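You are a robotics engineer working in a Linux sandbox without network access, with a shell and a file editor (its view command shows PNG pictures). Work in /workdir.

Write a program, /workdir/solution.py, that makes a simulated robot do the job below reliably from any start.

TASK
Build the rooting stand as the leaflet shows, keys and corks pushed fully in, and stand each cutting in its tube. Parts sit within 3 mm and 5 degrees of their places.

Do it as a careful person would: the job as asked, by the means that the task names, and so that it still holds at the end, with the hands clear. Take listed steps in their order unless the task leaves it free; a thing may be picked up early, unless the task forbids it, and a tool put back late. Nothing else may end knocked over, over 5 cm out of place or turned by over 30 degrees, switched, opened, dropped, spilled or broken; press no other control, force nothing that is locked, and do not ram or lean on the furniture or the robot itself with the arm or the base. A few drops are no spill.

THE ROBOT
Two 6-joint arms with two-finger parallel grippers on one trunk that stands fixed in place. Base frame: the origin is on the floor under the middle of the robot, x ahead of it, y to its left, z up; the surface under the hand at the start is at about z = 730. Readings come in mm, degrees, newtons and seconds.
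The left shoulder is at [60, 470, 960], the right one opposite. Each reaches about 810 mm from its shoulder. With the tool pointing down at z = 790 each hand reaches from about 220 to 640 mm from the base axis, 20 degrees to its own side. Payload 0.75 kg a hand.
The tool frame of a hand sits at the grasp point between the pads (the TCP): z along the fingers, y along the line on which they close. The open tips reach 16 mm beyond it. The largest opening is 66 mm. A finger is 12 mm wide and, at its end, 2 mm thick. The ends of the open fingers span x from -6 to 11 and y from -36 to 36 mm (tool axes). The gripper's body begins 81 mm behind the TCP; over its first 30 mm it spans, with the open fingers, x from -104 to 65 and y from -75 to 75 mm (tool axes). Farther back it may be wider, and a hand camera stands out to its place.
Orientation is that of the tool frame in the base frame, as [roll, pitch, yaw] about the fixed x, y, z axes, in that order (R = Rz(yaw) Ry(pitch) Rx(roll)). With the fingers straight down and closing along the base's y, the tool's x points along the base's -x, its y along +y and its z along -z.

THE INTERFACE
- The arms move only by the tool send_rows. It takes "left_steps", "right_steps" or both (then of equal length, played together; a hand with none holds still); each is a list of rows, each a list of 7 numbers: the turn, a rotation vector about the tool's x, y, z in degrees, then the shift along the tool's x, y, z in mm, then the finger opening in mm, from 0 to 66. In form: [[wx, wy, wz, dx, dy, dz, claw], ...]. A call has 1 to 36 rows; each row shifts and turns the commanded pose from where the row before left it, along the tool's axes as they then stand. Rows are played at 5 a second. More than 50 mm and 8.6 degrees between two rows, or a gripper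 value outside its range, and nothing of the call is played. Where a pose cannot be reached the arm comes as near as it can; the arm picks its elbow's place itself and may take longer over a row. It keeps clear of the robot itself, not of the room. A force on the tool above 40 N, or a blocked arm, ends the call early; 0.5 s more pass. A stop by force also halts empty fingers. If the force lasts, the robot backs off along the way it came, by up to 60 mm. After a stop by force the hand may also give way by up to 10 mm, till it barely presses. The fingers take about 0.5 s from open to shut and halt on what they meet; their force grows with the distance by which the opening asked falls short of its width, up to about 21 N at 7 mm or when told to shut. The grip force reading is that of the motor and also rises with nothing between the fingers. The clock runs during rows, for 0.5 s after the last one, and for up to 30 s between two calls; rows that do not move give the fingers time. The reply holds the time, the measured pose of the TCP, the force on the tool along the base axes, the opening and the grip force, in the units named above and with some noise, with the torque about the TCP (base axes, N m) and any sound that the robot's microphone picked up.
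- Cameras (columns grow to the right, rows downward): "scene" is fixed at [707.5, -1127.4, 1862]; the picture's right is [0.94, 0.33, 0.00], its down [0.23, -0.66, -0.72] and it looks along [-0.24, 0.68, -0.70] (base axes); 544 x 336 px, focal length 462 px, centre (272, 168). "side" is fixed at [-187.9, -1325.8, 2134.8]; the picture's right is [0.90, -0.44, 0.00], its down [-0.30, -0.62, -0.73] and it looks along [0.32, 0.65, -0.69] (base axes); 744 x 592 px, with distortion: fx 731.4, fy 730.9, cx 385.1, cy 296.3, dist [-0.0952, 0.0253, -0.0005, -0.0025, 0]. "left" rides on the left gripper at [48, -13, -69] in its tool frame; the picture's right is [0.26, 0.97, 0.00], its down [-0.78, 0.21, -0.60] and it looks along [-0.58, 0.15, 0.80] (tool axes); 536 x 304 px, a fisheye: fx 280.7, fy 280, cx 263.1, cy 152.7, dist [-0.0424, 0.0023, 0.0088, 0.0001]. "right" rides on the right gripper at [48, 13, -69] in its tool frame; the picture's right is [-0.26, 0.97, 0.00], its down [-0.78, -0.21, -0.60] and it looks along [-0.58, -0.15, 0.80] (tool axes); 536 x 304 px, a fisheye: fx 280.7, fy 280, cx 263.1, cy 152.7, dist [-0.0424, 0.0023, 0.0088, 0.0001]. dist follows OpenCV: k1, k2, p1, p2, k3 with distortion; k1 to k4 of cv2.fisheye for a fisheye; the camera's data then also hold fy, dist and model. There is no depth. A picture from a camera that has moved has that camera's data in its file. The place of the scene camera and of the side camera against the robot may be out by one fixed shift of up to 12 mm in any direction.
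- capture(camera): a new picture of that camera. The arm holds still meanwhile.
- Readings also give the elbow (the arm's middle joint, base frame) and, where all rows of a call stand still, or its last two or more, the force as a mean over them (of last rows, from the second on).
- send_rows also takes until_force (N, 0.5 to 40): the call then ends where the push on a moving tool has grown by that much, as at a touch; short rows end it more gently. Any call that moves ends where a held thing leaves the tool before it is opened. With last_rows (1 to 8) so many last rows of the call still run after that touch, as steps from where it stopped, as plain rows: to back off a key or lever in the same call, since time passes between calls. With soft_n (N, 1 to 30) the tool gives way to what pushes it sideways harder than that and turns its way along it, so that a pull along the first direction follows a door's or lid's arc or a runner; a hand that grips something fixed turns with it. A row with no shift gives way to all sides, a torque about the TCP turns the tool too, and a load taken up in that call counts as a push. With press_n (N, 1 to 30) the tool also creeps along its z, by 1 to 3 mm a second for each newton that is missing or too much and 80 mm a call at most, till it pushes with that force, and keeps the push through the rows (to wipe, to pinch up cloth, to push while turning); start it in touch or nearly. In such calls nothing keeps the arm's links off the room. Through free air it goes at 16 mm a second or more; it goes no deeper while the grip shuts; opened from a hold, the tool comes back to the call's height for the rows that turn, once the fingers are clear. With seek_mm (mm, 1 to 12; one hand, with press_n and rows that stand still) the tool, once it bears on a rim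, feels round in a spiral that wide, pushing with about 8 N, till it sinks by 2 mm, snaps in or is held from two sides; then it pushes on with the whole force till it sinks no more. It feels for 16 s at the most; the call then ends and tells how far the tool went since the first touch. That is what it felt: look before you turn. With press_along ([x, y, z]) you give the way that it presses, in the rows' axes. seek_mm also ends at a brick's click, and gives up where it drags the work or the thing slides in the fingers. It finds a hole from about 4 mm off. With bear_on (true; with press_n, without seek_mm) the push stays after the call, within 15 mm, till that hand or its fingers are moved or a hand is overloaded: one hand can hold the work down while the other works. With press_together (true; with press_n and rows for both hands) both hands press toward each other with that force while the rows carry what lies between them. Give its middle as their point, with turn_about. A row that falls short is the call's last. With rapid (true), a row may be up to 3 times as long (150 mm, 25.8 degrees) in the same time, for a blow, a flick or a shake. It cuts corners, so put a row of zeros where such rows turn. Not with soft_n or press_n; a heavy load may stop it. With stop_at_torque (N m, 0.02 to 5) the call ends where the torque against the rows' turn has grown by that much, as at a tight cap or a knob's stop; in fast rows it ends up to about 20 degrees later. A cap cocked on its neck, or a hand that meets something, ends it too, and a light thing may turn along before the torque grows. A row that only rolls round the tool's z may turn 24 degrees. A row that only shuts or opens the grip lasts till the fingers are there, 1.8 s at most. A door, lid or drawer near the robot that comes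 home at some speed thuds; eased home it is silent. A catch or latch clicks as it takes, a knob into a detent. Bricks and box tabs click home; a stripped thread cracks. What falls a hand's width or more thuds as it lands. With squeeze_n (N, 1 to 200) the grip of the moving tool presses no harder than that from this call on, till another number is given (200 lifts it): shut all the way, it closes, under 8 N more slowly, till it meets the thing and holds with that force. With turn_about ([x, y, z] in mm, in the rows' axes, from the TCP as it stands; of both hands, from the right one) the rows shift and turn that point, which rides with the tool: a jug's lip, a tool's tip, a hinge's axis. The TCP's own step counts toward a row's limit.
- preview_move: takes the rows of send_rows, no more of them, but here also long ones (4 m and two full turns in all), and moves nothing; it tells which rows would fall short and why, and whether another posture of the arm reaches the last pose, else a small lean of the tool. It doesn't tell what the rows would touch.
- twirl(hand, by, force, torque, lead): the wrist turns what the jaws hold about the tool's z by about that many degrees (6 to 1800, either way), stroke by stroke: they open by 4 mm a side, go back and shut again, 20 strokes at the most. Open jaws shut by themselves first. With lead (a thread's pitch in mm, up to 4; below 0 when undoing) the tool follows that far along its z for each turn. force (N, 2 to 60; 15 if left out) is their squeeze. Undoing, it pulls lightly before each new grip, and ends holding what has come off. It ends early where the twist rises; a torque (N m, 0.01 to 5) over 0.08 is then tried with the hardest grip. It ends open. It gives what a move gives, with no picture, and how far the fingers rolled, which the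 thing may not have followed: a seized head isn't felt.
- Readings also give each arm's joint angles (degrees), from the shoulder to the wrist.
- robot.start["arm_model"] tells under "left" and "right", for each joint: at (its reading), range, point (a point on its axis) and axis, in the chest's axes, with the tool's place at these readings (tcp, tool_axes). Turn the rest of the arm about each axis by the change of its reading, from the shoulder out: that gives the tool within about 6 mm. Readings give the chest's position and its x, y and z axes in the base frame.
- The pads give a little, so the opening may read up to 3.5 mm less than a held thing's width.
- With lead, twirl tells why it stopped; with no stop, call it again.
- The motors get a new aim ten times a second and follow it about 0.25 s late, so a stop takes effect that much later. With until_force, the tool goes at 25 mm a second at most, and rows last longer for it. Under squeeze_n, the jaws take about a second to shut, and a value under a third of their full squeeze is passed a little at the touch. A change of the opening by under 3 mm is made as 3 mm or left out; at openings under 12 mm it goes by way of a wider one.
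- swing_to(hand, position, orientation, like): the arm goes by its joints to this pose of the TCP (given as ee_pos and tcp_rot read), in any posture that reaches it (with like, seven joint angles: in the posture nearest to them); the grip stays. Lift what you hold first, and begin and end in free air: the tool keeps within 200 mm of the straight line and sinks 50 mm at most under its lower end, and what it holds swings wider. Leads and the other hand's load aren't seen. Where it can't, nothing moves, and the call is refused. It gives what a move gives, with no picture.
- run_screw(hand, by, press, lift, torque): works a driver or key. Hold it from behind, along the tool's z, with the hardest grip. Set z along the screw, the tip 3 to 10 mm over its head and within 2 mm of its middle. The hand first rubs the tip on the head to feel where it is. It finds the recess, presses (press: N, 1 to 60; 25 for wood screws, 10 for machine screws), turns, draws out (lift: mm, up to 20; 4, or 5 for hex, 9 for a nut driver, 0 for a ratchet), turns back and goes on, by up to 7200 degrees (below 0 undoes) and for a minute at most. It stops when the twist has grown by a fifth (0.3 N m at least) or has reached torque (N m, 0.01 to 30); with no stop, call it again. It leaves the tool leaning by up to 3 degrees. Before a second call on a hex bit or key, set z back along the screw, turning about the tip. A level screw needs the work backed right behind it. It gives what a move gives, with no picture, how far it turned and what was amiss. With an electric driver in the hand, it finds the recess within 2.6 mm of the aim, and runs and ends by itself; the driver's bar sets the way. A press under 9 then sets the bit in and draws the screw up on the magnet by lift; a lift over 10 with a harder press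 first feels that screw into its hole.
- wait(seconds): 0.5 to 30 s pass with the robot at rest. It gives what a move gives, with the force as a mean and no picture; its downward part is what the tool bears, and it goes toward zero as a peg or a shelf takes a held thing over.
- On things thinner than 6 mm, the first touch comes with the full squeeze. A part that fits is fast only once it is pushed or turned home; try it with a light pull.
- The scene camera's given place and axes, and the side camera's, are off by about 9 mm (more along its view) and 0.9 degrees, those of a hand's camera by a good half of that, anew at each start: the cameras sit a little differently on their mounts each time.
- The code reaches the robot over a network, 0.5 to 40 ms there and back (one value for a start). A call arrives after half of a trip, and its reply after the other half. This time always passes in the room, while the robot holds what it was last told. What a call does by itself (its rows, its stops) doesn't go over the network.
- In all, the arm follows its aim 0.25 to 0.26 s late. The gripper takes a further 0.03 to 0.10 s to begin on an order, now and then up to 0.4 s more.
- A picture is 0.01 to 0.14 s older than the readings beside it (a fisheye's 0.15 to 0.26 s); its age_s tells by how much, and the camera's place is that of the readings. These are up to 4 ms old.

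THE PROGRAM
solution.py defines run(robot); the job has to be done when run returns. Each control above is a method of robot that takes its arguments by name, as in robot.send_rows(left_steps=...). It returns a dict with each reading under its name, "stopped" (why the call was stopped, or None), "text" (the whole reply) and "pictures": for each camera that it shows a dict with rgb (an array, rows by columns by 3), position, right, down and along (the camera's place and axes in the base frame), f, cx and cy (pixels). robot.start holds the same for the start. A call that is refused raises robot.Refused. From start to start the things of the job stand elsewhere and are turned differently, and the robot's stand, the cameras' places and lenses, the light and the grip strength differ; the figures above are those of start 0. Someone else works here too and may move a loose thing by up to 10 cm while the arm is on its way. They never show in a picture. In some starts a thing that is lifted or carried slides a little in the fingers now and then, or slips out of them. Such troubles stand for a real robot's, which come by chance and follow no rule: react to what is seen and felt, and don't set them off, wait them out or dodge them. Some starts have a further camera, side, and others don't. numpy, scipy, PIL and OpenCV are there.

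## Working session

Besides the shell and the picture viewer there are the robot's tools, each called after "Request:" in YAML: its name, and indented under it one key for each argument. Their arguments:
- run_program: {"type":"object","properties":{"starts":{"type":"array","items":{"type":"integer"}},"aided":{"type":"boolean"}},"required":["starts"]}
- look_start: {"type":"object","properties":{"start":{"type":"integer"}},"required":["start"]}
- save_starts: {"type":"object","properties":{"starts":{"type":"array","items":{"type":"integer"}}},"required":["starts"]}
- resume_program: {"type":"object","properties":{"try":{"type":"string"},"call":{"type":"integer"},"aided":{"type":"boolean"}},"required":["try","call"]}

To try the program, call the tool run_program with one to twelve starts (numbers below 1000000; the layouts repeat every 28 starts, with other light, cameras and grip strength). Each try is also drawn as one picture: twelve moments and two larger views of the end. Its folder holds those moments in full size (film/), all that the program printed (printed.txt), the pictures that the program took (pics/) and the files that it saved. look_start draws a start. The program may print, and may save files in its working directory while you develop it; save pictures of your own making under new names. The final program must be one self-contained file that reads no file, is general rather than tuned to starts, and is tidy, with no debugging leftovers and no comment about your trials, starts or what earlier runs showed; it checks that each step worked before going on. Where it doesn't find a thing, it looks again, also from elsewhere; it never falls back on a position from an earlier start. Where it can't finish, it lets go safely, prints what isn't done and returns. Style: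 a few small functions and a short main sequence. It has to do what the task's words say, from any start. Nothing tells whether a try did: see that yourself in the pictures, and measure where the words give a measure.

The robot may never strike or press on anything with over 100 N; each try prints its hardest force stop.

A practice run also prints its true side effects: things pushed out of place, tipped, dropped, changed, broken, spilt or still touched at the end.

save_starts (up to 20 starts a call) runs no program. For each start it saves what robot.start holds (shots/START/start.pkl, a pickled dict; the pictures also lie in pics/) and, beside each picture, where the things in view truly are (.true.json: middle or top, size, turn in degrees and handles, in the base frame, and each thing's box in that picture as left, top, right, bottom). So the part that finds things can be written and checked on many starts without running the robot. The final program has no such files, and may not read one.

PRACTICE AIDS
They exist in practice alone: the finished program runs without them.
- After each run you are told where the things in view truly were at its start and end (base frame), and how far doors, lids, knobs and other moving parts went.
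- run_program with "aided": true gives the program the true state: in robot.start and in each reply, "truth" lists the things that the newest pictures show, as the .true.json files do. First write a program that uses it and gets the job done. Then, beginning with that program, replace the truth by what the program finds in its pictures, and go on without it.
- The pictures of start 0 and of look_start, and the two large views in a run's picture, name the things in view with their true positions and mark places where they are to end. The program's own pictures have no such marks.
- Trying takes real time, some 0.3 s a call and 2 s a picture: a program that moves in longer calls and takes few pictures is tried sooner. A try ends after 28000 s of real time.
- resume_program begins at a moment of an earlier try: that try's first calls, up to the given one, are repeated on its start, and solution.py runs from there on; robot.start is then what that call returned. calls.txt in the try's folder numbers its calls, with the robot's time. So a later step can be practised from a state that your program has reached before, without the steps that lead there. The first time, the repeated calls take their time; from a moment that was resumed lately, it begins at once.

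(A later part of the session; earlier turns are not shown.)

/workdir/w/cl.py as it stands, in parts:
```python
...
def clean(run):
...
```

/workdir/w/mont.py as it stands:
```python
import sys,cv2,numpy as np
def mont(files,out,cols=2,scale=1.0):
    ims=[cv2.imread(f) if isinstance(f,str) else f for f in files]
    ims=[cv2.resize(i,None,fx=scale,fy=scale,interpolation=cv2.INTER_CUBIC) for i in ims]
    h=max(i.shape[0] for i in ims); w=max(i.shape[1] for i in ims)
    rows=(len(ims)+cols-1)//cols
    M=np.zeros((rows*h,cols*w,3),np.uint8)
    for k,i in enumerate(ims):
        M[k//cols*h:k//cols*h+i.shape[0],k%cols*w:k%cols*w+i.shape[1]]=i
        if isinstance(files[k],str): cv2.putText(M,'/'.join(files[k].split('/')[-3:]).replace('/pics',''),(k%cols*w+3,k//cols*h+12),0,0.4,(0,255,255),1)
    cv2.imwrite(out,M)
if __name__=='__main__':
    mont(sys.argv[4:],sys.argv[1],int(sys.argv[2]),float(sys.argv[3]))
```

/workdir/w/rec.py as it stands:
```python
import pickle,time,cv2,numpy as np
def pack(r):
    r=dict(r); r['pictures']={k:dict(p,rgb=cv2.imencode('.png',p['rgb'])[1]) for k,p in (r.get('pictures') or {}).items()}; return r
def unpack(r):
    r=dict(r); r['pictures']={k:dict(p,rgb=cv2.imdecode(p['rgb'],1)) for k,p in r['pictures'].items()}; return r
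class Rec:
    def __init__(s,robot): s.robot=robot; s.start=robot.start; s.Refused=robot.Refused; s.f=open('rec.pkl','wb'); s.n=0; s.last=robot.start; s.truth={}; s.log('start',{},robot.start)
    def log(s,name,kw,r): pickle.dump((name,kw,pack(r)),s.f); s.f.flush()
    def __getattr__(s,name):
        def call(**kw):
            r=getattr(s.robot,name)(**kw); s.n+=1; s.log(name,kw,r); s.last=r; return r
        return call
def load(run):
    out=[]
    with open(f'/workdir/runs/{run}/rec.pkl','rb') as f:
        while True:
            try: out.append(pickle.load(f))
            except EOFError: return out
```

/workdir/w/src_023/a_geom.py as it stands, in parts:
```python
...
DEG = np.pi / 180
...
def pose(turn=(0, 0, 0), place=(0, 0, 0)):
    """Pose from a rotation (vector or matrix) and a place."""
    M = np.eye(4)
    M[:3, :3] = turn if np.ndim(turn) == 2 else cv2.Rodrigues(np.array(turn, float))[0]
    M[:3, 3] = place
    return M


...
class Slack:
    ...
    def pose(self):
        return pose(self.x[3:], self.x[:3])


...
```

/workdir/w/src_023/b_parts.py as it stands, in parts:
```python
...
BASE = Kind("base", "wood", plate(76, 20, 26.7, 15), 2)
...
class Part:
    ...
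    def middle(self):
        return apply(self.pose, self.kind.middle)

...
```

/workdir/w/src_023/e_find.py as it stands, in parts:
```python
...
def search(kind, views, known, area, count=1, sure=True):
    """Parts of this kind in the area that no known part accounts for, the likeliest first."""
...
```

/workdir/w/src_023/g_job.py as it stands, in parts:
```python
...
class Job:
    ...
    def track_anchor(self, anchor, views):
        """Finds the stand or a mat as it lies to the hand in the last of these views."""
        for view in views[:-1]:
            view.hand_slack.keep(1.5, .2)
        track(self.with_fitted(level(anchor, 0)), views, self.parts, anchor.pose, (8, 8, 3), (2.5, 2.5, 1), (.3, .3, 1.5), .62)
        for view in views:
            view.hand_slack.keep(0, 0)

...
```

```bash
cd /workdir; cat src/f_plan.py; sed -n 1,99p src/a_geom.py
```

```text
# ---------------------------------------------------------------- planning

UP = np.array([0, 0, 1.])
PAD = shift(4.5, 0, 8)
BODY = ([(0, y, -97, 18) for y in (-62, -31, 0, 31, 62)] + [(48, y, -85, 21) for y in (-12, 12)]
        + [(-40, 0, -110, 28), (-70, 0, -112, 28), (-94, 0, -118, 28), (0, 0, -128, 26), (0, 0, -165, 35), (0, 0, -200, 33)])
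DETOURS = np.radians([(0, -back, bend, 0, 0, 0) for back, bend in ((0, 0), (5, 0), (10, 0), (18, 0), (30, 0), (20, 25), (40, 40))])
MOUNTS = [piece + [60, y, 0] for piece in (box(-112, 112, -93, 93, 0, 158), turned((0, 78), (250, 78))[::4]) for y in (-470, 470)]
PLATFORM = Part(Kind("robot", "", Solid([box(-100, 182, -600, 600, -50, 114), *MOUNTS], step=50)), shift(z=TABLE))

Grasp = namedtuple("Grasp", "tool width opening rank")
Move = namedtuple("Move", "comfort arm grasp width opening start end")


def finger_spheres():
    """Rows of (x, y, z, radius) that fill one shut finger."""
    rows = []
    for z in (12, 8, 3, -3, -10, -19, -30, -44, -60, -76):
        x0, x1, y0, y1 = (np.interp(z, (-56, -31, 13), v) for v in ((-27, -16, -.5), (29, 18, 9.6), (3.4, 3.4, -.6), (27, 20.5, .2)))
        r = (y1 - y0) / 2
        rows += [(x, y0 + r, z, r) for x in np.linspace(x0 + r, x1 - r, 3)]
    return np.array(rows)


HAND = np.r_[finger_spheres(), finger_spheres() * [1, -1, 1, 1], BODY]
HAND_OPENS = np.outer(np.sign(HAND[:, 1]) * (HAND[:, 2] > -80), [0, .5, 0])


def clearance(centres, radii, obstacles):
    """How far each set of spheres keeps from the table and the obstacles, up to 30 mm. What gives may be brushed."""
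    radii = np.broadcast_to(radii, centres.shape[:-1]).ravel()
    points = centres.reshape(-1, 3).T.copy()
    gaps = np.minimum(points[2] - TABLE, 30 + radii)
    low, high = (points - gaps).min(1, initial=np.inf), (points + gaps).max(1, initial=-np.inf)
    for part in obstacles:
        bulk, M = part.kind.bulk, part.pose
        corners = apply(M, bulk.corners)
        if (corners.max(0) > low).all() and (corners.min(0) < high).all():
            local = M[:3, :3].T @ (points - M[:3, 3:])
            near = np.flatnonzero(np.maximum(bulk.low[:, None] - local, local - bulk.high[:, None]).max(0) < gaps)
            for some in np.split(near, range(1000, len(near), 1000)):
                gap = bulk.distance(local[:, some].T, True) - radii[some]
                if part.give:
                    gap = np.maximum(gap, (gap + np.interp(local[2, some], (60, 130), (0, part.give))) / 4)
                gaps[some] = np.minimum(gaps[some], gap + radii[some])
    return (gaps - radii).reshape(centres.shape[:-1])


def hand_room(side, poses, openings, obstacles):
    """The clearance of the hand and the forearm in each pose; the thin fingertips may come closer than the rest."""
    hand = apply(poses, HAND[:, :3] + np.multiply.outer(openings, HAND_OPENS))
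    forearm = apply(tool_pose(side, joints_for(side, poses), 3), np.outer(np.arange(60, 300, 40), UP))
    gaps = clearance(np.concatenate([hand, forearm], 1), np.r_[HAND[:, 3], [34] * 6], obstacles)
    leeway = np.r_[np.interp(HAND[:, 2], (-80, -20, 12), (-6, 0, 4)), [-6] * 6]
    return np.maximum(gaps + leeway, np.minimum(gaps, gaps / 4)).min(-1)


def part_room(kind, poses, obstacles):
    points = np.concatenate(kind.bulk.frames)
    return clearance(apply(poses, points[::1 + len(points) // 60]), 0, obstacles).min(-1)


def joint_room(side, poses):
    """How many degrees the joints keep from their limits."""
    joints = joints_for(side, poses)
    return np.minimum(joints - JOINT_LOW, JOINT_HIGH - joints).min(-1) / DEG


def retreats(poses):
    """Two ways to draw the open fingers off what they pinch: straight back, or as steeply up as they allow."""
    steep = poses.copy()
    steep[..., :3, 3] += 35 * unit(UP - poses[..., :3, 1] * poses[..., 2:3, 1])
    return np.array([poses @ shift(z=-35), steep])


def comfort(side, poses, openings, ways, obstacles, pinched=()):
    """How well the hand can work at each pose, also when shifted by each way and when drawn back (0 if it can't)."""
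    def room_at(stations, wanted):
        room = 30. * (wanted > 0)
        for among, leniency in ((pinched, 1.4), (obstacles, 1)):
            fit = np.flatnonzero(room > 0)
            for some in np.split(fit, range(400, len(fit), 400)):
                room[some] = np.minimum(room[some], leniency * hand_room(side, stations[some], openings[some], among))
        return room

    stations = np.array([poses, poses @ shift(z=-35), *(shift(*way) @ poses for way in ways)])
    joints = joints_for(side, stations)
    ease = joint_room(side, stations).min(0) * (np.ptp(joints, axis=0).max(-1) < 60 * DEG) * (poses[:, 2, 2] < .1)
    room = room_at(poses, ease)
    back, steep = retreats(poses)
    behind = room_at(back, room)
    room = np.minimum(room, np.maximum(behind, room_at(steep, room * (behind < 4))))
    lean, camera_up = np.arccos(np.clip(-poses[:, 2, 2], -1, 1)), poses[:, 2, 0]
    steadiness = np.interp(joints[0, :, 2] / DEG, (20, 65), (.5, 1))
    return (np.clip(ease / 10, 0, 1) ** .5 * np.clip(room / 10, 0, 1) * np.exp(-lean ** 2 / 2) * steadiness
            * np.interp(camera_up, (-1, -.2), (.3, 1)))


def grasps(kind):
    """Rows of: the tool's pose in a part's frame, the part's width there, the opening before, and a rank."""
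    leans = (spin(1, np.arange(36) * 10 * DEG)[:, None] @ circle(2)).reshape(-1, 4, 4) @ inv(PAD)
    leans = leans @ shift(z=-2.5 * (kind is KEY))
    return [Grasp(shift(*point) @ turn(z=angle * DEG) @ lean, width, min(width + gap, 66), .8 if i else 1)
            for i, (point, angle, width) in enumerate(PINCHES[kind]) for gap in (10, 20) for lean in leans]


def reachings(arms, part, obstacles, ways=(45 * UP,), choice=None):
    """For each arm, each grasp's comfort at the best of the part's like turns, and the part's pose so turned.

    Grasps like those that have missed the part count for less.
    """
    tools, _, openings, ranks = map(np.array, zip(*choice or grasps(part.kind)))
    places, found = part.pose @ part.kind.symmetries, {}
    poses = (places[:, None] @ tools).reshape(-1, 4, 4)
    novelty = np.prod([np.clip(4 * (2 - abs(poses[:, :3, 1] @ M[:3, 1]) - poses[:, :3, 2] @ M[:3, 2]), .1, 1) for M in part.misses], 0)
    for arm in arms:
        values = comfort(arm.side, poses, np.tile(openings, len(places)), ways, obstacles, [Part(part.kind, part.pose)])
        values = (values * novelty).reshape(len(places), -1)
        found[arm] = values.max(0) * ranks, places[values.argmax(0)]
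    return found


def odd_grasps(arms, part, obstacles):
    """The best of many grasps that lie at random between the usual ones, for a round part in a tight place."""
    heights, width, rated = [point[2] for point, _, _ in PINCHES[part.kind]], PINCHES[part.kind][0][2], []
    for _ in range(8):
        choice = [Grasp(shift(z=z) @ turn(z=a) @ turn(y=b) @ inv(PAD), width, width + 10, 1)
                  for z, a, b in RANDOM.uniform((min(heights), 0, 0), (max(heights), 7, 7), (800, 3))]
        found = reachings(arms, part, obstacles, choice=choice)
        rated += zip(np.max([values for values, _ in found.values()], 0), choice)
    return [grasp for _, grasp in sorted(rated, key=lambda r: -r[0])[:40]]


def usable(choice, found):
    """Leaves out the grasps that no arm can use, but for the first."""
    keep = np.r_[0, np.flatnonzero(sum(values for values, _ in found.values()))]
    return [choice[i] for i in keep], {arm: [column[keep] for column in found[arm]] for arm in found}


def best_move(choice, taking, putting):
    """The arm and the grasp that are most comfortable both for taking a part and for putting it down."""
    moves = []
    for arm in taking:
        (first, starts), (second, ends) = taking[arm], putting[arm]
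        i = (first * second).argmax()
        moves.append(Move(first[i] * second[i], arm, *choice[i][:3], starts[i], ends[i]))
    return max(moves, key=lambda move: move.comfort)


def free_spots(kind, parts, edge):
    """Poses in which such a part could be let go on the table, on a mat or in a rack, each with how it then rests."""
    def level_at(points):
        return abs(clearance(points + 12 * UP, 0, parts) - 12).max(-1) < 1.5

    grid = np.array(list(itertools.product(np.arange(edge + 45, 600, 15), np.arange(-300, 400, 15), (TABLE, TABLE + 8))))
    grid = grid[level_at(grid[:, None] + turned((0, 0), (0, 30))[::2])]
    roominess = np.minimum(clearance(grid[:, None] + turned((30, 25), (60, 45))[::4], 0, parts).mean(1), 29)
    places, spots = [], []
    for *focus, leeway in ((430, 20, 30), (350, 250, 30), (350, -200, 30), (400, 150, 30), (400, -100, 8), (330, -60, 8),
                           (450, -60, 8), (470, 100, 15)):
        merit = roominess - norm(grid[:, :2] - focus, axis=1) / leeway - 100 * sum(norm(grid - p, axis=1) < 55 for p in places)
        places += list(grid[np.argsort(-merit)[:1]])
    for place, tilt in itertools.product(places, SET_DOWN.get(kind, [])):
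        M = turn(*np.radians(tilt))
        for heading in turn(z=RANDOM.uniform(0, 1)) @ circle(12 if kind is TUBE else 8):
            turns = heading @ M, heading @ min(kind.rests, key=lambda rest: norm(rest - M))
            spot = [shift(*place - [*apply(T, kind.middle)[:2], apply(T, kind.solid.corners)[:, 2].min()]) @ T for T in turns]
            outline = (apply(spot[1], kind.solid.corners) - place) * [1, 1, 0]
            if level_at(place + outline + 6 * unit(outline)):
                spots.append(spot)
    for mat, hole in itertools.product([p for p in parts if p.kind is RIGHT_MAT], RACK_HOLES.get(kind, [])):
        if part_room(kind, mat.pose[None] @ shift(*hole) @ shift(z=38), parts) > 2:
            spots += [(M, M) for M in mat.pose @ shift(*hole) @ circle(12)[:1 if kind is TUBE else 6]]
    return spots


def stopover(arms, part, putting, spots, obstacles):
    """The best move to one of these spots, counting in how well the part can go on from there, or be turned there."""
    kind, best = part.kind, Move(0, *[None] * 6)
    choice = grasps(kind) + (odd_grasps(arms, part, obstacles) if kind in (TUBE, CORK) else [])
    first, taking = usable(choice, reachings(arms, part, obstacles, choice=choice))
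    second, putting = usable(grasps(kind), putting)
    for spot, settled in spots:
        move = best_move(first, taking, reachings(arms, Part(kind, spot), obstacles, choice=first))
        if move.comfort > best.comfort:
            onward = best_move(second, reachings(arms, Part(kind, settled), obstacles, choice=second), putting)
            elbow = max(joints_for(arm.side, shift(*apply(settled, kind.middle)) @ turn(x=np.pi))[2] for arm in arms)
            prospect = onward.comfort + np.interp(elbow / DEG, (20, 70), (.002, .03))
            merit = move.comfort * prospect * (1 if norm(rotvec(inv(spot) @ settled)) < 10 * DEG else .5)
            best = max(best, move._replace(comfort=merit), key=lambda m: m.comfort)
    return best


def drag(arms, stations, obstacles):
    """The arm and the grasp that are most comfortable for drawing the base through these poses."""
    choice = [grasp._replace(tool=end @ grasp.tool) for end in BASE.symmetries for grasp in grasps(BASE)]
    tools, _, openings, ranks = map(np.array, zip(*choice))
    moves = []
    for arm in arms:
        values = np.min([comfort(arm.side, M @ tools, openings, [], obstacles, [Part(BASE, M)]) for M in stations], 0)
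        values *= ranks * (abs(np.diff(joints_for(arm.side, stations[:, None] @ tools), axis=0)).max((0, 2)) < 60 * DEG)
        moves.append(Move(values.max(), arm, *choice[values.argmax()][:3], stations[0], stations[-1]))
    return max(moves, key=lambda move: move.comfort)


def room_with_load(arm, joints, parts):
    """The clearance of the arm and of what it holds, in each of these postures."""
    poses, obstacles = tool_pose(arm.side, joints), [p for p in parts if p.holder is not arm] + arm.partner.body
    rooms = [part_room(p.kind, poses @ inv(arm.pose) @ p.pose, obstacles) for p in parts if p.holder is arm]
    return np.min([hand_room(arm.side, poses, np.full(len(poses), arm.width), obstacles), *rooms], 0)


def route(arm, joints, parts):
    """Joint angles that lead to the given ones, by such detours as are needed to keep clear, or None."""
    ends, best = np.array([arm.joints, joints]), (-np.inf,)
    usual = sorted(np.array(list(itertools.product(DETOURS, repeat=2))), key=lambda pair: abs(pair).sum())
    for i in range(len(usual) + 150):
        detours = usual[i] if i < len(usual) else best[1] + RANDOM.normal(size=(2, 6)) * np.eye(2)[i % 2, :, None] * 7 * DEG
        vias = np.clip(ends + detours, np.minimum(ends, JOINT_LOW), np.maximum(ends, JOINT_HIGH))
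        corners = [ends[0], *vias[np.any(detours, axis=1)], ends[1]]
        path = np.r_[ends[:1], sweep(arm.side, corners, 12)]
        room, places = room_with_load(arm, path, parts), tool_pose(arm.side, path)[:, :3, 3]
        slopes = [room[k] + .2 * norm(places - places[k], axis=1) - 2 for k in (0, -1)]
        spare, floor = (room - np.minimum(np.minimum(*slopes), 18)).min(), min(room[0], 2) - 3
        best = max(best, (spare + 3 * min(room.min() - floor, 0), detours, corners, room.min() > floor), key=lambda b: b[0])
        if best[0] > -3 * (i >= len(usual)) or room[-1] < floor:
            break
    return sweep(arm.side, best[2]) if best[3] else None


def sightline(place, eyes, blockers):
    """How clear the line from each eye to the place is (0 to 1)."""
    lines = place + (eyes - place)[:, None] * np.linspace(.15, .85, 13)[:, None]
    return np.clip(clearance(lines, 0, blockers).min(1), 0, 8) / 8


def viewpoints(arm, place, beside, distance, count, parts, steep=.85):
    """Joint angles from which the arm's camera sees the place and a point beside it from well apart."""
    leans = spin(1, np.radians([180, 165, 150, 135, 120, 105]))
    turns = shift(*place) @ (circle(16)[:, None, None] @ leans[:, None] @ circle(12)).reshape(-1, 4, 4)
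    joints = np.zeros((0, 6))
    for farther in (1, 1.25, 1.5, 1.8):
        if len(joints) < 25:
            poses = turns @ shift(*-apply(arm.mount[0], farther * distance * unit(np.array([0, -.3, 1]))))
            more = joints_for(arm.side, poses[joint_room(arm.side, poses) > 4])
            joints = np.r_[joints, more[room_with_load(arm, more, parts) > 18]]
    cameras = tool_pose(arm.side, joints) @ arm.mount[0]
    eyes, (_, down, ahead) = cameras[:, :3, 3], apply(inv(cameras), [beside])[:, 0].T
    merit = (sightline(place, eyes, [p for p in parts if not p.covers(place)] + arm.partner.body)
             + .7 * sightline(beside, eyes, arm.partner.body) * (abs(down) < .45 * ahead) + RANDOM.uniform(0, .15, len(eyes)))
    chosen, directions = [arm.joints], unit(eyes - place)
    apart = 1 - 2 * abs(directions[:, 2] - steep)
    for _ in range(min(count, len(joints))):
        i = (merit + apart - .12 * norm(joints - chosen[-1], axis=1)).argmax()
        apart = np.minimum(apart, 1.3 * norm(np.cross(directions, directions[i]), axis=1))
        chosen.append(joints[i])
    return chosen[1:]
"""Builds the rooting stand: finds the parts with the hand cameras and fits them one by one.

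Lengths are in mm and angles in radians; a pose is a 4x4 matrix in the robot's base frame.
"""
import itertools
from collections import namedtuple
from contextlib import suppress

import cv2
import numpy as np
from numpy.linalg import inv, norm
from scipy.spatial import ConvexHull
from scipy.spatial.transform import Rotation

DEG = np.pi / 180
TABLE = 730.0


class Failed(Exception):
    """Something has not worked; the step can be begun again."""


# ---------------------------------------------------------------- poses

def pose(turn=(0, 0, 0), place=(0, 0, 0)):
    """Pose from a rotation (vector or matrix) and a place."""
    M = np.eye(4)
    M[:3, :3] = turn if np.ndim(turn) == 2 else cv2.Rodrigues(np.array(turn, float))[0]
    M[:3, 3] = place
    return M


def shift(x=0, y=0, z=0):
    return pose(place=(x, y, z))


def turn(x=0, y=0, z=0):
    return pose((x, y, z))


def spin(axis, angles):
    """Turns about one of the three axes, by one angle or an array of them."""
    M = np.tile(np.eye(4), (*np.shape(angles), 1, 1))
    i, j = (axis + 1) % 3, (axis + 2) % 3
    M[..., i, i] = M[..., j, j] = np.cos(angles)
    M[..., j, i], M[..., i, j] = np.sin(angles), -np.sin(angles)
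    return M


def circle(count):
    return spin(2, np.arange(count) * 2 * np.pi / count)


def apply(M, points):
    """The points as placed by a pose, or by each of an array of poses."""
    points = np.asarray(points)
    return points @ M[..., :3, :3].swapaxes(-1, -2) + (M[..., None, :3, 3] if M.ndim > 2 else M[:3, 3])


def rotvec(M):
    return Rotation.from_matrix(M[:3, :3]).as_rotvec()


def glide(start, end, count):
    """So many poses in even steps from the start to the end, with the end."""
    D = inv(start) @ end
    return np.array([start @ pose(rotvec(D) * t, D[:3, 3] * t) for t in np.arange(1, count + 1) / count])


def unit(v):
    return v / (norm(v, axis=-1, keepdims=True) + 1e-9)


def adjoint(M):
    """Takes a small (shift, turn) in the frame M to one about the base origin."""
    R = M[:3, :3]
    A = np.zeros((6, 6))
    A[:3, :3] = A[3:, 3:] = R
    A[:3, 3:] = np.cross(M[:3, 3], R.T).T
    return A


class Slack:
    """An uncertain small shift and turn in a chain of poses, with its spread in mm and degrees."""

    def __init__(self, mm=0, degrees=0):
        self.x = np.zeros(6)
        self.keep(mm, degrees)

    def keep(self, mm, degrees):
        """Takes the present value as the expected one, with a new spread."""
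        self.expected = self.x
        self.spread = np.r_[np.ones(3) * mm, np.ones(3) * degrees * DEG]

    @property
    def pose(self):
        return pose(self.x[3:], self.x[:3])
```

View /workdir/w/a.png

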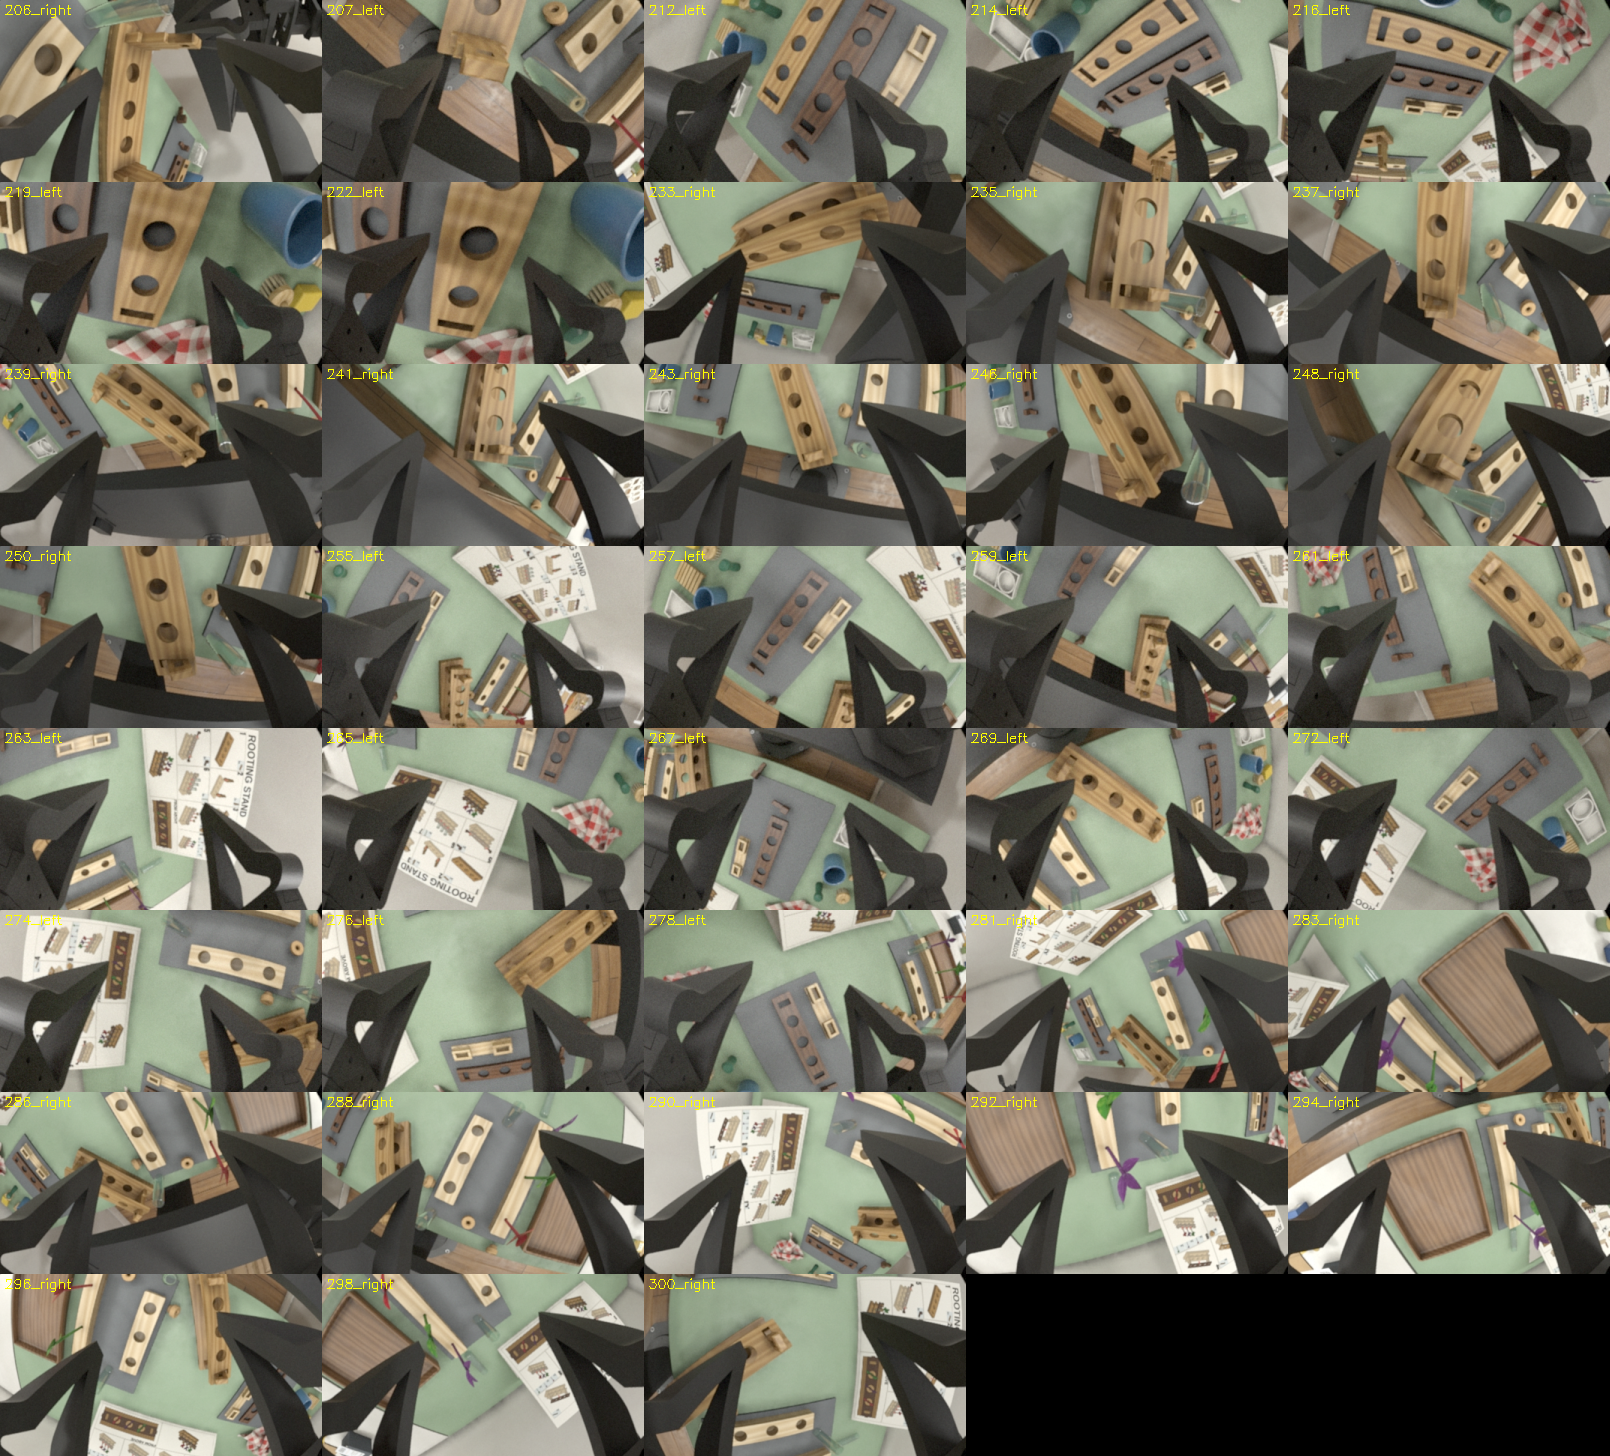

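```bash
cd /workdir; cat > w/pn.py <<'E'
import sys,glob,cv2,numpy as np
# pn.py cols scale run:n ...
cols,sc=int(sys.argv[1]),float(sys.argv[2]); ims=[]
for a in sys.argv[3:]:
    run,ns=a.split(':')
    for n in ns.split(','):
        f=glob.glob(f'/workdir/runs/{run}/pics/{int(n):03d}_*t.png')[0]
        ims.append(cv2.putText(cv2.resize((255*(cv2.imread(f)/255)**.7).astype(np.uint8),None,fx=sc,fy=sc,interpolation=cv2.INTER_CUBIC),run[-3:]+' '+n,(4,14),0,.5,(0,255,255)))
ims+=[0*ims[0]]*(-len(ims)%cols)
cv2.imwrite('/workdir/w/a.png',np.vstack([np.hstack(ims[i:i+cols]) for i in range(0,len(ims),cols)]))
E
python3 w/pn.py 3 1.1 026_start170:233,239,246 026_start168:223,225,227,230,233,235,237,239,241,245,252,265,267,269,272; sed -n 150,250p runs/026_start168/calls.txt | tr '\n' ';' | cut -c1-2600
```

```text
150 318.8 s send_rows;151 319.8 s send_rows;152 320.7 s send_rows;153 321.6 s send_rows;154 322.5 s send_rows;155 323.5 s send_rows;156 324.4 s send_rows;157 325.3 s send_rows;158 326.3 s send_rows;159 327.2 s send_rows;160 328.1 s send_rows;161 329.1 s send_rows;162 329.2 s capture;163 329.3 s capture;164 332.2 s send_rows;165 333.8 s send_rows;166 334.9 s send_rows;167 334.9 s capture;168 334.9 s capture;169 341.4 s send_rows;170 343.4 s send_rows;171 346.6 s send_rows;172 346.6 s capture;173 350.1 s send_rows;174 350.2 s capture;175 355.5 s send_rows;176 355.5 s capture;177 358.0 s send_rows;178 360.6 s send_rows;179 360.6 s capture;180 361.9 s send_rows;181 361.9 s capture;182 363.3 s send_rows;183 364.2 s send_rows;184 365.8 s send_rows;185 367.7 s send_rows;186 369.4 s send_rows;187 370.9 s send_rows;188 372.3 s send_rows;189 373.0 s swing_to;190 376.2 s send_rows;191 376.2 s capture;192 380.3 s send_rows;193 380.4 s capture;194 384.7 s send_rows;195 384.7 s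 capture;196 389.4 s send_rows;197 395.0 s send_rows;198 395.0 s capture;199 398.9 s send_rows;200 399.0 s capture;201 402.3 s send_rows;202 402.3 s capture;203 405.5 s send_rows;204 405.5 s capture;205 408.6 s send_rows;206 408.6 s capture;207 412.2 s send_rows;208 412.2 s capture;209 418.3 s send_rows;210 421.3 s send_rows;211 421.3 s capture;212 425.5 s send_rows;213 425.5 s capture;214 429.0 s send_rows;215 429.0 s capture;216 431.6 s send_rows;217 436.6 s send_rows;218 436.6 s capture;219 437.9 s send_rows;220 437.9 s capture;221 439.3 s send_rows;222 440.9 s send_rows;223 442.6 s send_rows;224 446.8 s send_rows;225 448.9 s send_rows;226 450.4 s send_rows;227 451.2 s swing_to;228 456.5 s send_rows;229 461.3 s send_rows;230 461.3 s capture;231 464.1 s send_rows;232 464.1 s capture;233 468.6 s send_rows;234 468.6 s capture;235 471.9 s send_rows;236 471.9 s capture;237 475.9 s send_rows;238 475.9 s capture;239 479.2 s send_rows;240 479.2 s capture;241 486.6 s send_rows;242 486.6 s capture;243 490.2 s send_rows;244 490.2 s capture;245 492.9 s send_rows;246 492.9 s capture;247 500.8 s send_rows;248 502.1 s send_rows;249 508.5 s send_rows;250 508.5 s capture;
```

View /workdir/w/a.png

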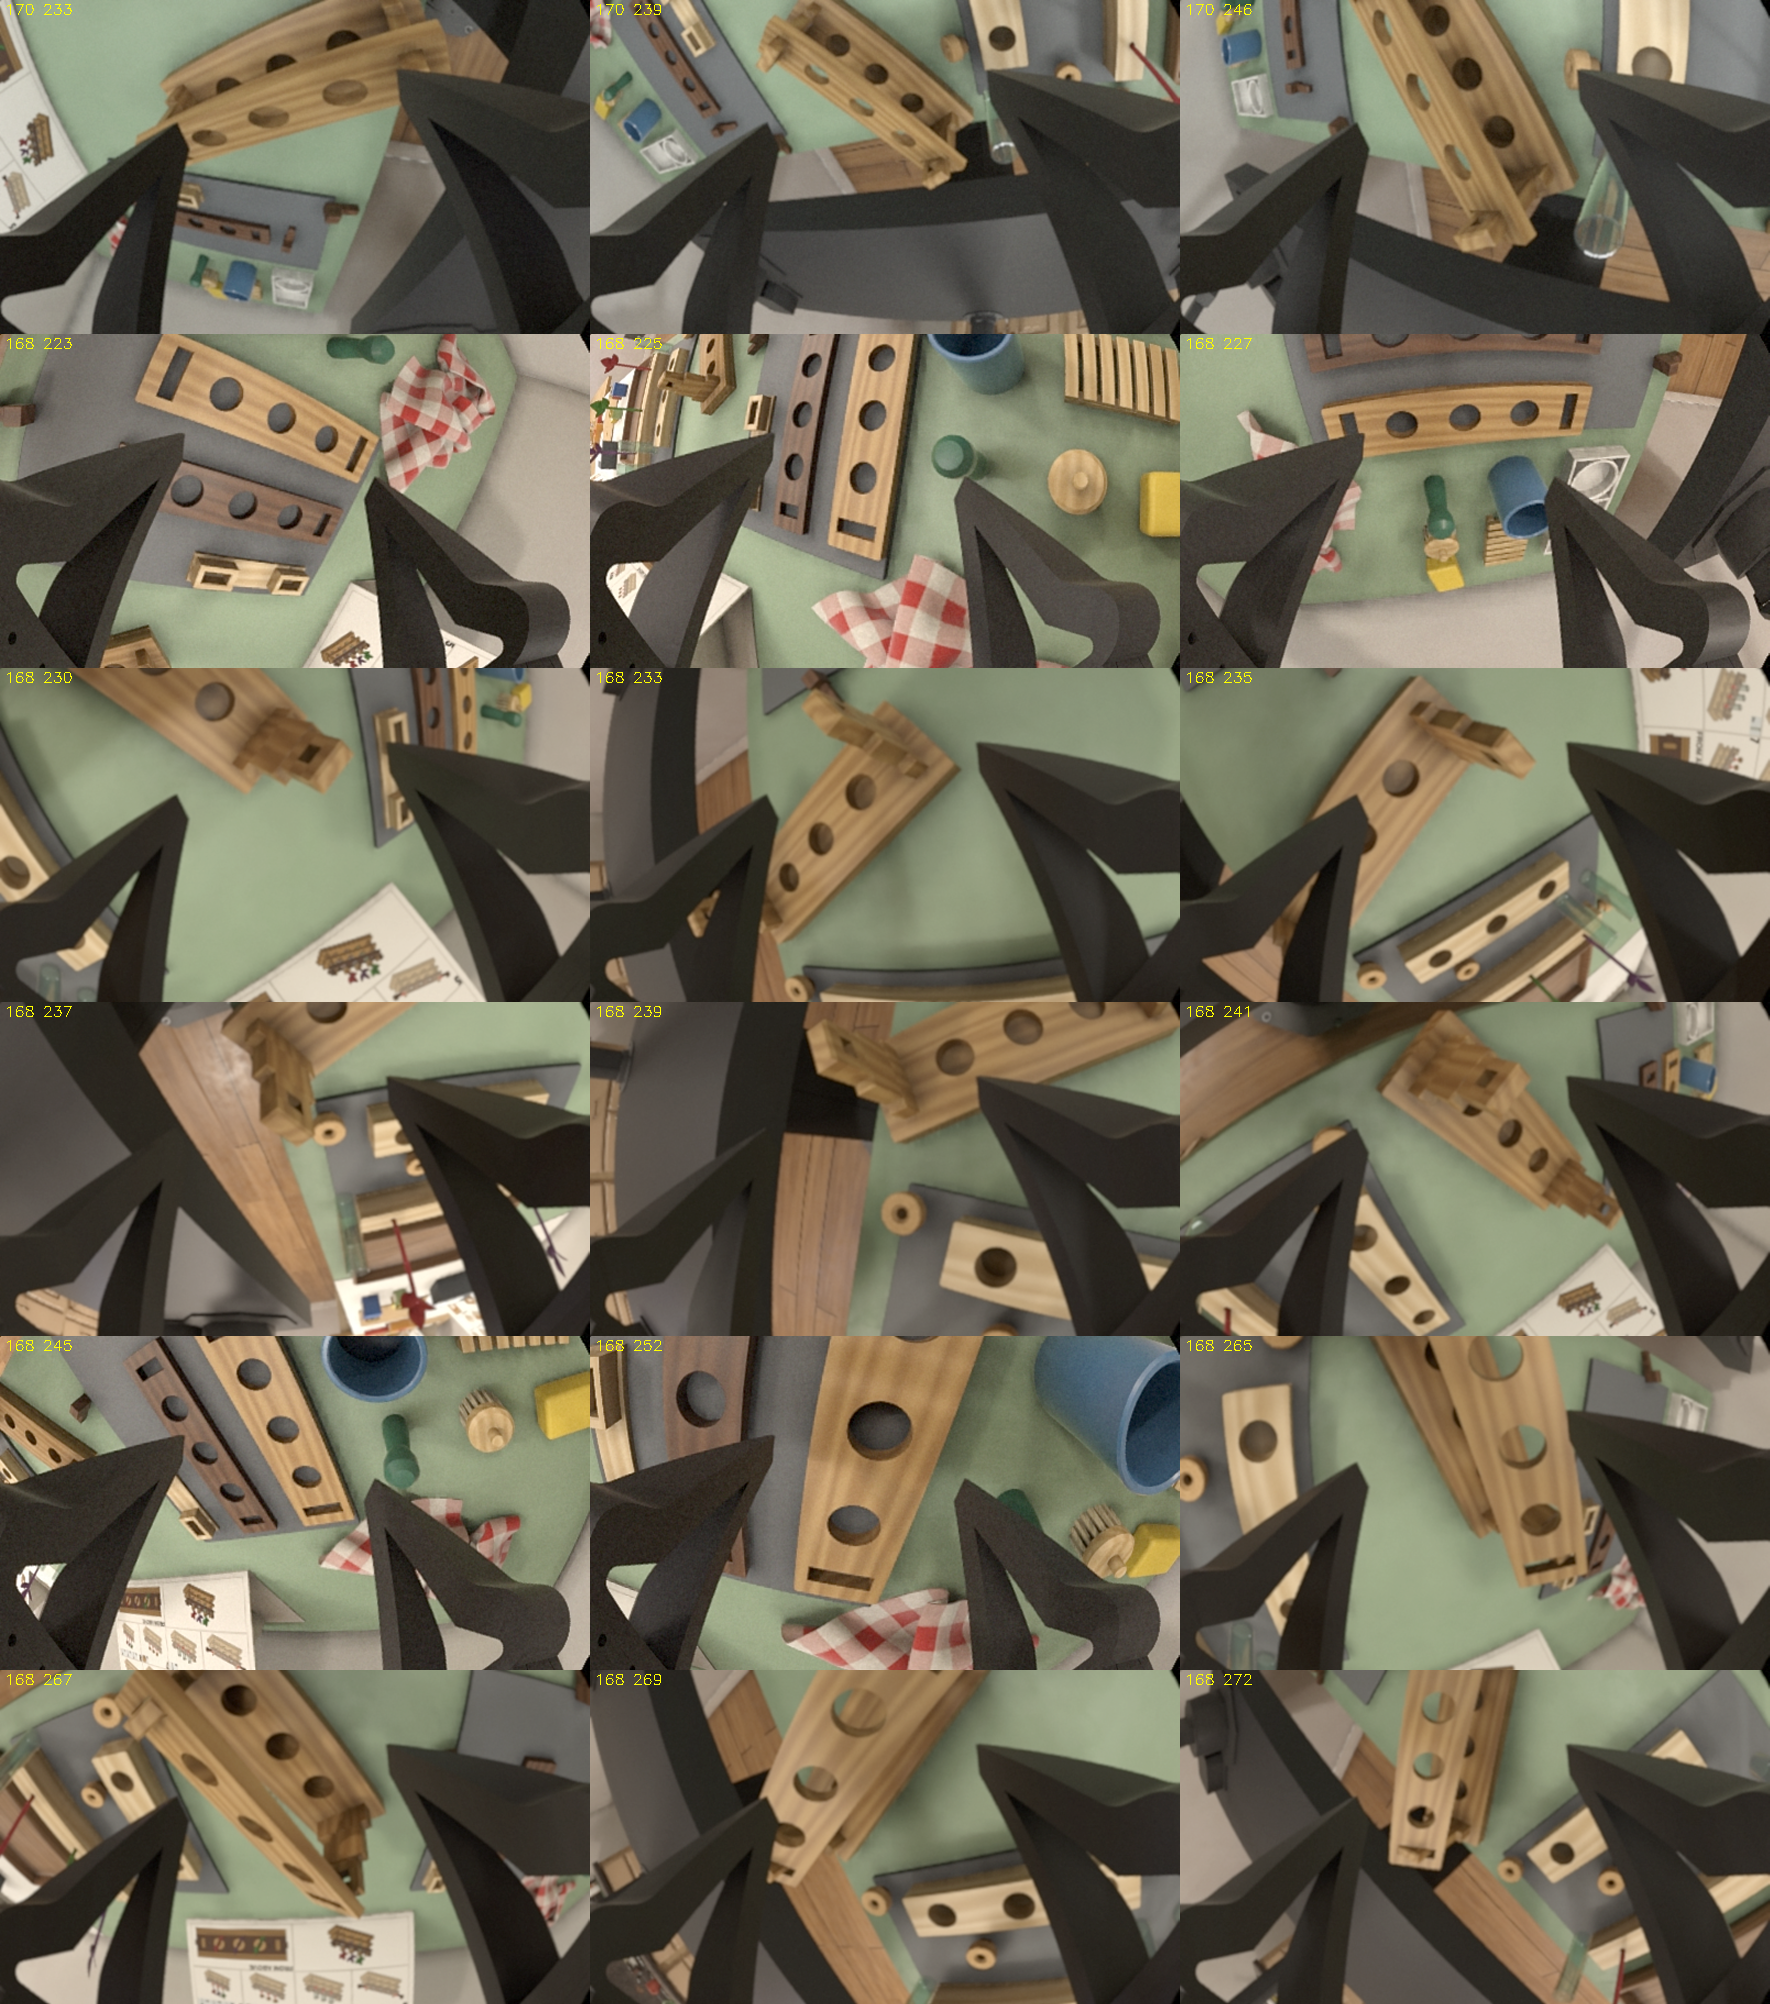

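```bash
cd /workdir; ls runs | cut -d_ -f1 | sort | uniq -c | tr '\n' ' '; echo; for d in runs/0*; do n=$(grep -c "slipped out" $d/printed.txt 2>/dev/null); if [ "$n" != "0" ] && [ -n "$n" ]; then inj=$(grep -c DROP $d/log.txt 2>/dev/null); echo "$d inj=$inj $(grep 'slipped out' $d/printed.txt | sed 's/.*the \(.*\) has slipped.*/\1/' | tr '\n' ',') | $(tail -1 $d/printed.txt | cut -c1-40)"; fi; done
```

```text
      1 002       1 004       2 005       2 006      10 007       9 008       9 009       1 010       4 011       1 012       4 013       6 014       1 015       1 016      10 017       1 018       2 019      12 020      12 021      12 022      12 025      12 026 
runs/017_start34 inj=0 tube, | 
runs/017_start38 inj=0 wide rail, | 
runs/017_start46 inj=0 tube, | Trouble: the tube isn't to be seen.
runs/020_start56 inj=1 red cutting, | 
runs/020_start63 inj=1 red cutting, | Trouble: the red cutting has slipped out
runs/020_start73 inj=1 red cutting, | Trouble: the red cutting has slipped out
runs/020_start80 inj=1 cork, | 
runs/021_start107 inj=1 tube, | Trouble: the red cutting has been moved,
runs/021_start109 inj=1 wide rail, | 
runs/021_start88 inj=1 key, | Trouble: the key has slipped out of the 
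runs/021_start90 inj=0 tube,tube, | Trouble: the cork has been moved, or som
runs/021_start94 inj=0 narrow rail, | Trouble: the tube isn't between the fing
runs/021_start96 inj=1 upright, | Trouble: the upright has slipped out of 
runs/021_start97 inj=1 tube,narrow rail,narrow rail,tube, | Trouble: the tube has slipped out of the
runs/025_start127 inj=0 wide rail,tube, | Trouble: the red cutting has been moved,
runs/025_start145 inj=0 tube, | Trouble: the tube has slipped out of the
runs/026_start168 inj= wide rail,wide rail, | Not done: wide rail, narrow rail, key, k
runs/026_start170 inj= wide rail, | Not done: wide rail, narrow rail, key, k
```

```bash
cd /workdir; grep -h "weak anchor" runs/025*/log.txt runs/021*/log.txt runs/020*/log.txt | awk '{print $4}' | sort | uniq -c | tr '\n' ' '; echo; grep -h "sight" runs/025*/log.txt runs/021*/log.txt | sed 's/.*base ([^ ]* \([0-9.]*\).*/\1/' | sort | uniq -c | head -12 | tr '\n' ' '
cat > w/c8.py <<'E'
exec(open('/workdir/w/cl.py').read())
job,view,parts=clean('026_start169'); job.parts+=parts[1:]
b=search(BASE,[view(n) for n in (89,92,94)],[],(250,560,-160,120))[0]; job.base=b; job.parts.append(b)
for ns in((117,119,120),(123,125,126),(128,131,132),(141,142),(145,147,148),(150,153,154),(162,165,166)):
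    t=time.process_time(); job.track_anchor(b,[view(n) for n in ns[:-1]]+[view(ns[-1],37)]); print(ns,b.middle.round(1),round(np.arctan2(b.pose[1,0],b.pose[0,0])/DEG,1),round(b.match,2),time.process_time()-t)
E
python3 w/c8.py; head -30 w/off.py
```

```text
      1 0.00       1 0.22       1 0.23       4 0.24      12 0.25      19 0.26      25 0.27      10 0.28       4 0.29       6 0.30       2 0.32       1 0.40       2 0.41       2 0.44       2 0.45       7 0.46      14 0.47      18 0.48       9 0.49       9 0.50      12 0.51      11 0.52       8 0.53       3 0.54       1 0.55       2 0.56       5 0.57       6 0.58       4 0.59       3 0.60       6 0.61       6 0.62      16 0.63      12 0.64 
      3 0.61       3 0.62       9 0.63      11 0.64       7 0.65      22 0.66      16 0.67      23 0.68      31 0.69      54 0.70      64 0.71      77 0.72 (117, 119, 120) [344.5  17.8 739.5] 30.5 0.31 1.2867567640000002
(123, 125, 126) [344.1  16.8 740.5] 30.5 0.32 1.1772318029999997
(128, 131, 132) [344.   15.7 739.6] 30.3 0.3 1.277443389
(141, 142) [348.1   6.5 740.6] 29.5 0.31 1.0319738410000001
(145, 147, 148) [347.6   6.8 739.9] 29.1 0.35 1.4500561149999998
(150, 153, 154) [347.6   7.  739.7] 28.7 0.34 1.3824927879999986
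(162, 165, 166) [347.4   6.  739.6] 28.8 0.35 1.356677293999999
# offline helpers
import sys,pickle,time,types,os,glob; sys.path.insert(0,'/workdir/w')
import rec,build
from mont import mont
exec(compile(build.source(),'solution_src','exec'))
np.set_printoptions(precision=2,suppress=True,linewidth=170)
class Stub:
    def __init__(s,start): s.start=start
    def capture(s,camera): return s.next
KN={'stand base':BASE,'wide rail':WIDE_RAIL,'narrow rail':NARROW_RAIL,'stand upright':UPRIGHT,'tenon key':KEY,'rooting tube':TUBE,'cork collar':CORK,**{k.name:k for k in CUTTINGS}}
def survey_run(s): return sorted(glob.glob(f'/workdir/runs/00[789]_start{s}'))[-1].split('/')[-1]
def load_views(run,n=None):
    L=rec.load(run); robot=Stub(rec.unpack(L[0][2])); arms={s:Arm(robot,s,[]) for s in SHOULDERS}; views=[]; truth={}; arms['left'].partner,arms['right'].partner=arms['right'],arms['left']
    for name,kw,r in L[1:]:
        if name=='capture':
            robot.next=rec.unpack(r); views.append(arms[kw['camera']].look()); views[-1].truth=r.get('truth')
            for t in r.get('truth') or []: truth[(t['name'],tuple(t['centre']))]=t
            if len(views)==n: break
        elif 'left_ee_pos' in r:
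            for a in arms.values(): a.take(r)
    return arms,views,list(truth.values())
def truth_part(t):
    k=KN[t['name']]; c=k.middle if k not in CUTTINGS else (k.bulk.low+k.bulk.high)/2
    return Part(k,shift(*t['centre'])@turn(z=t['yaw']*DEG)@shift(*-c))
def draw(v,parts,scale=2,gamma=.7):
    im=cv2.resize((255*(np.clip(v.rgb[...,::-1],0,255)/255)**gamma).astype(np.uint8),None,fx=scale,fy=scale,interpolation=cv2.INTER_CUBIC)
    for p in parts:
        P,_=seen_edges(v,p,parts)
        for u in (v.project(apply(p.pose_in(v),P))+.5)*scale-.5: cv2.circle(im,(int(round(u[0])),int(round(u[1]))),1 if scale>2 else 0,(255,255,0),-1)
    return im
```

```bash
cd /workdir; for f in runs/025*/log.txt runs/021*/log.txt runs/020*/log.txt; do n=$(grep "weak anchor" $f | awk '$4<0.56' | wc -l); [ $n -gt 0 ] && echo "$f $n: $(grep 'weak anchor' $f | awk '$4<0.56{print $1,$4,$5}' | head -5 | tr '\n' ' ')"; done
```

```text
runs/025_start142/log.txt 1: [1109] 0.50 (346,47,-1)t0h30 
runs/025_start153/log.txt 1: [591] 0.00 (442,384,0)t0h0 
runs/021_start109/log.txt 8: [259] 0.55 (344,19,-1)t0h30 [351] 0.50 (346,19,-1)t0h30 [363] 0.52 (346,20,-1)t0h30 [443] 0.52 (346,19,-2)t0h30 [449] 0.53 (345,20,-0)t0h30 
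runs/020_start65/log.txt 1: [371] 0.54 (334,11,-0)t0h31 
runs/020_start70/log.txt 87: [807] 0.29 (436,19,-0)t0h30 [812] 0.28 (436,18,1)t0h31 [817] 0.30 (437,19,0)t0h31 [826] 0.27 (437,20,0)t0h32 [831] 0.32 (437,20,0)t0h32 
runs/020_start75/log.txt 86: [933] 0.53 (386,-5,0)t1h31 [938] 0.52 (385,-6,1)t1h30 [943] 0.53 (385,-9,1)t1h31 [958] 0.50 (390,-16,-1)t1h32 [963] 0.51 (390,-16,-0)t1h32 
```

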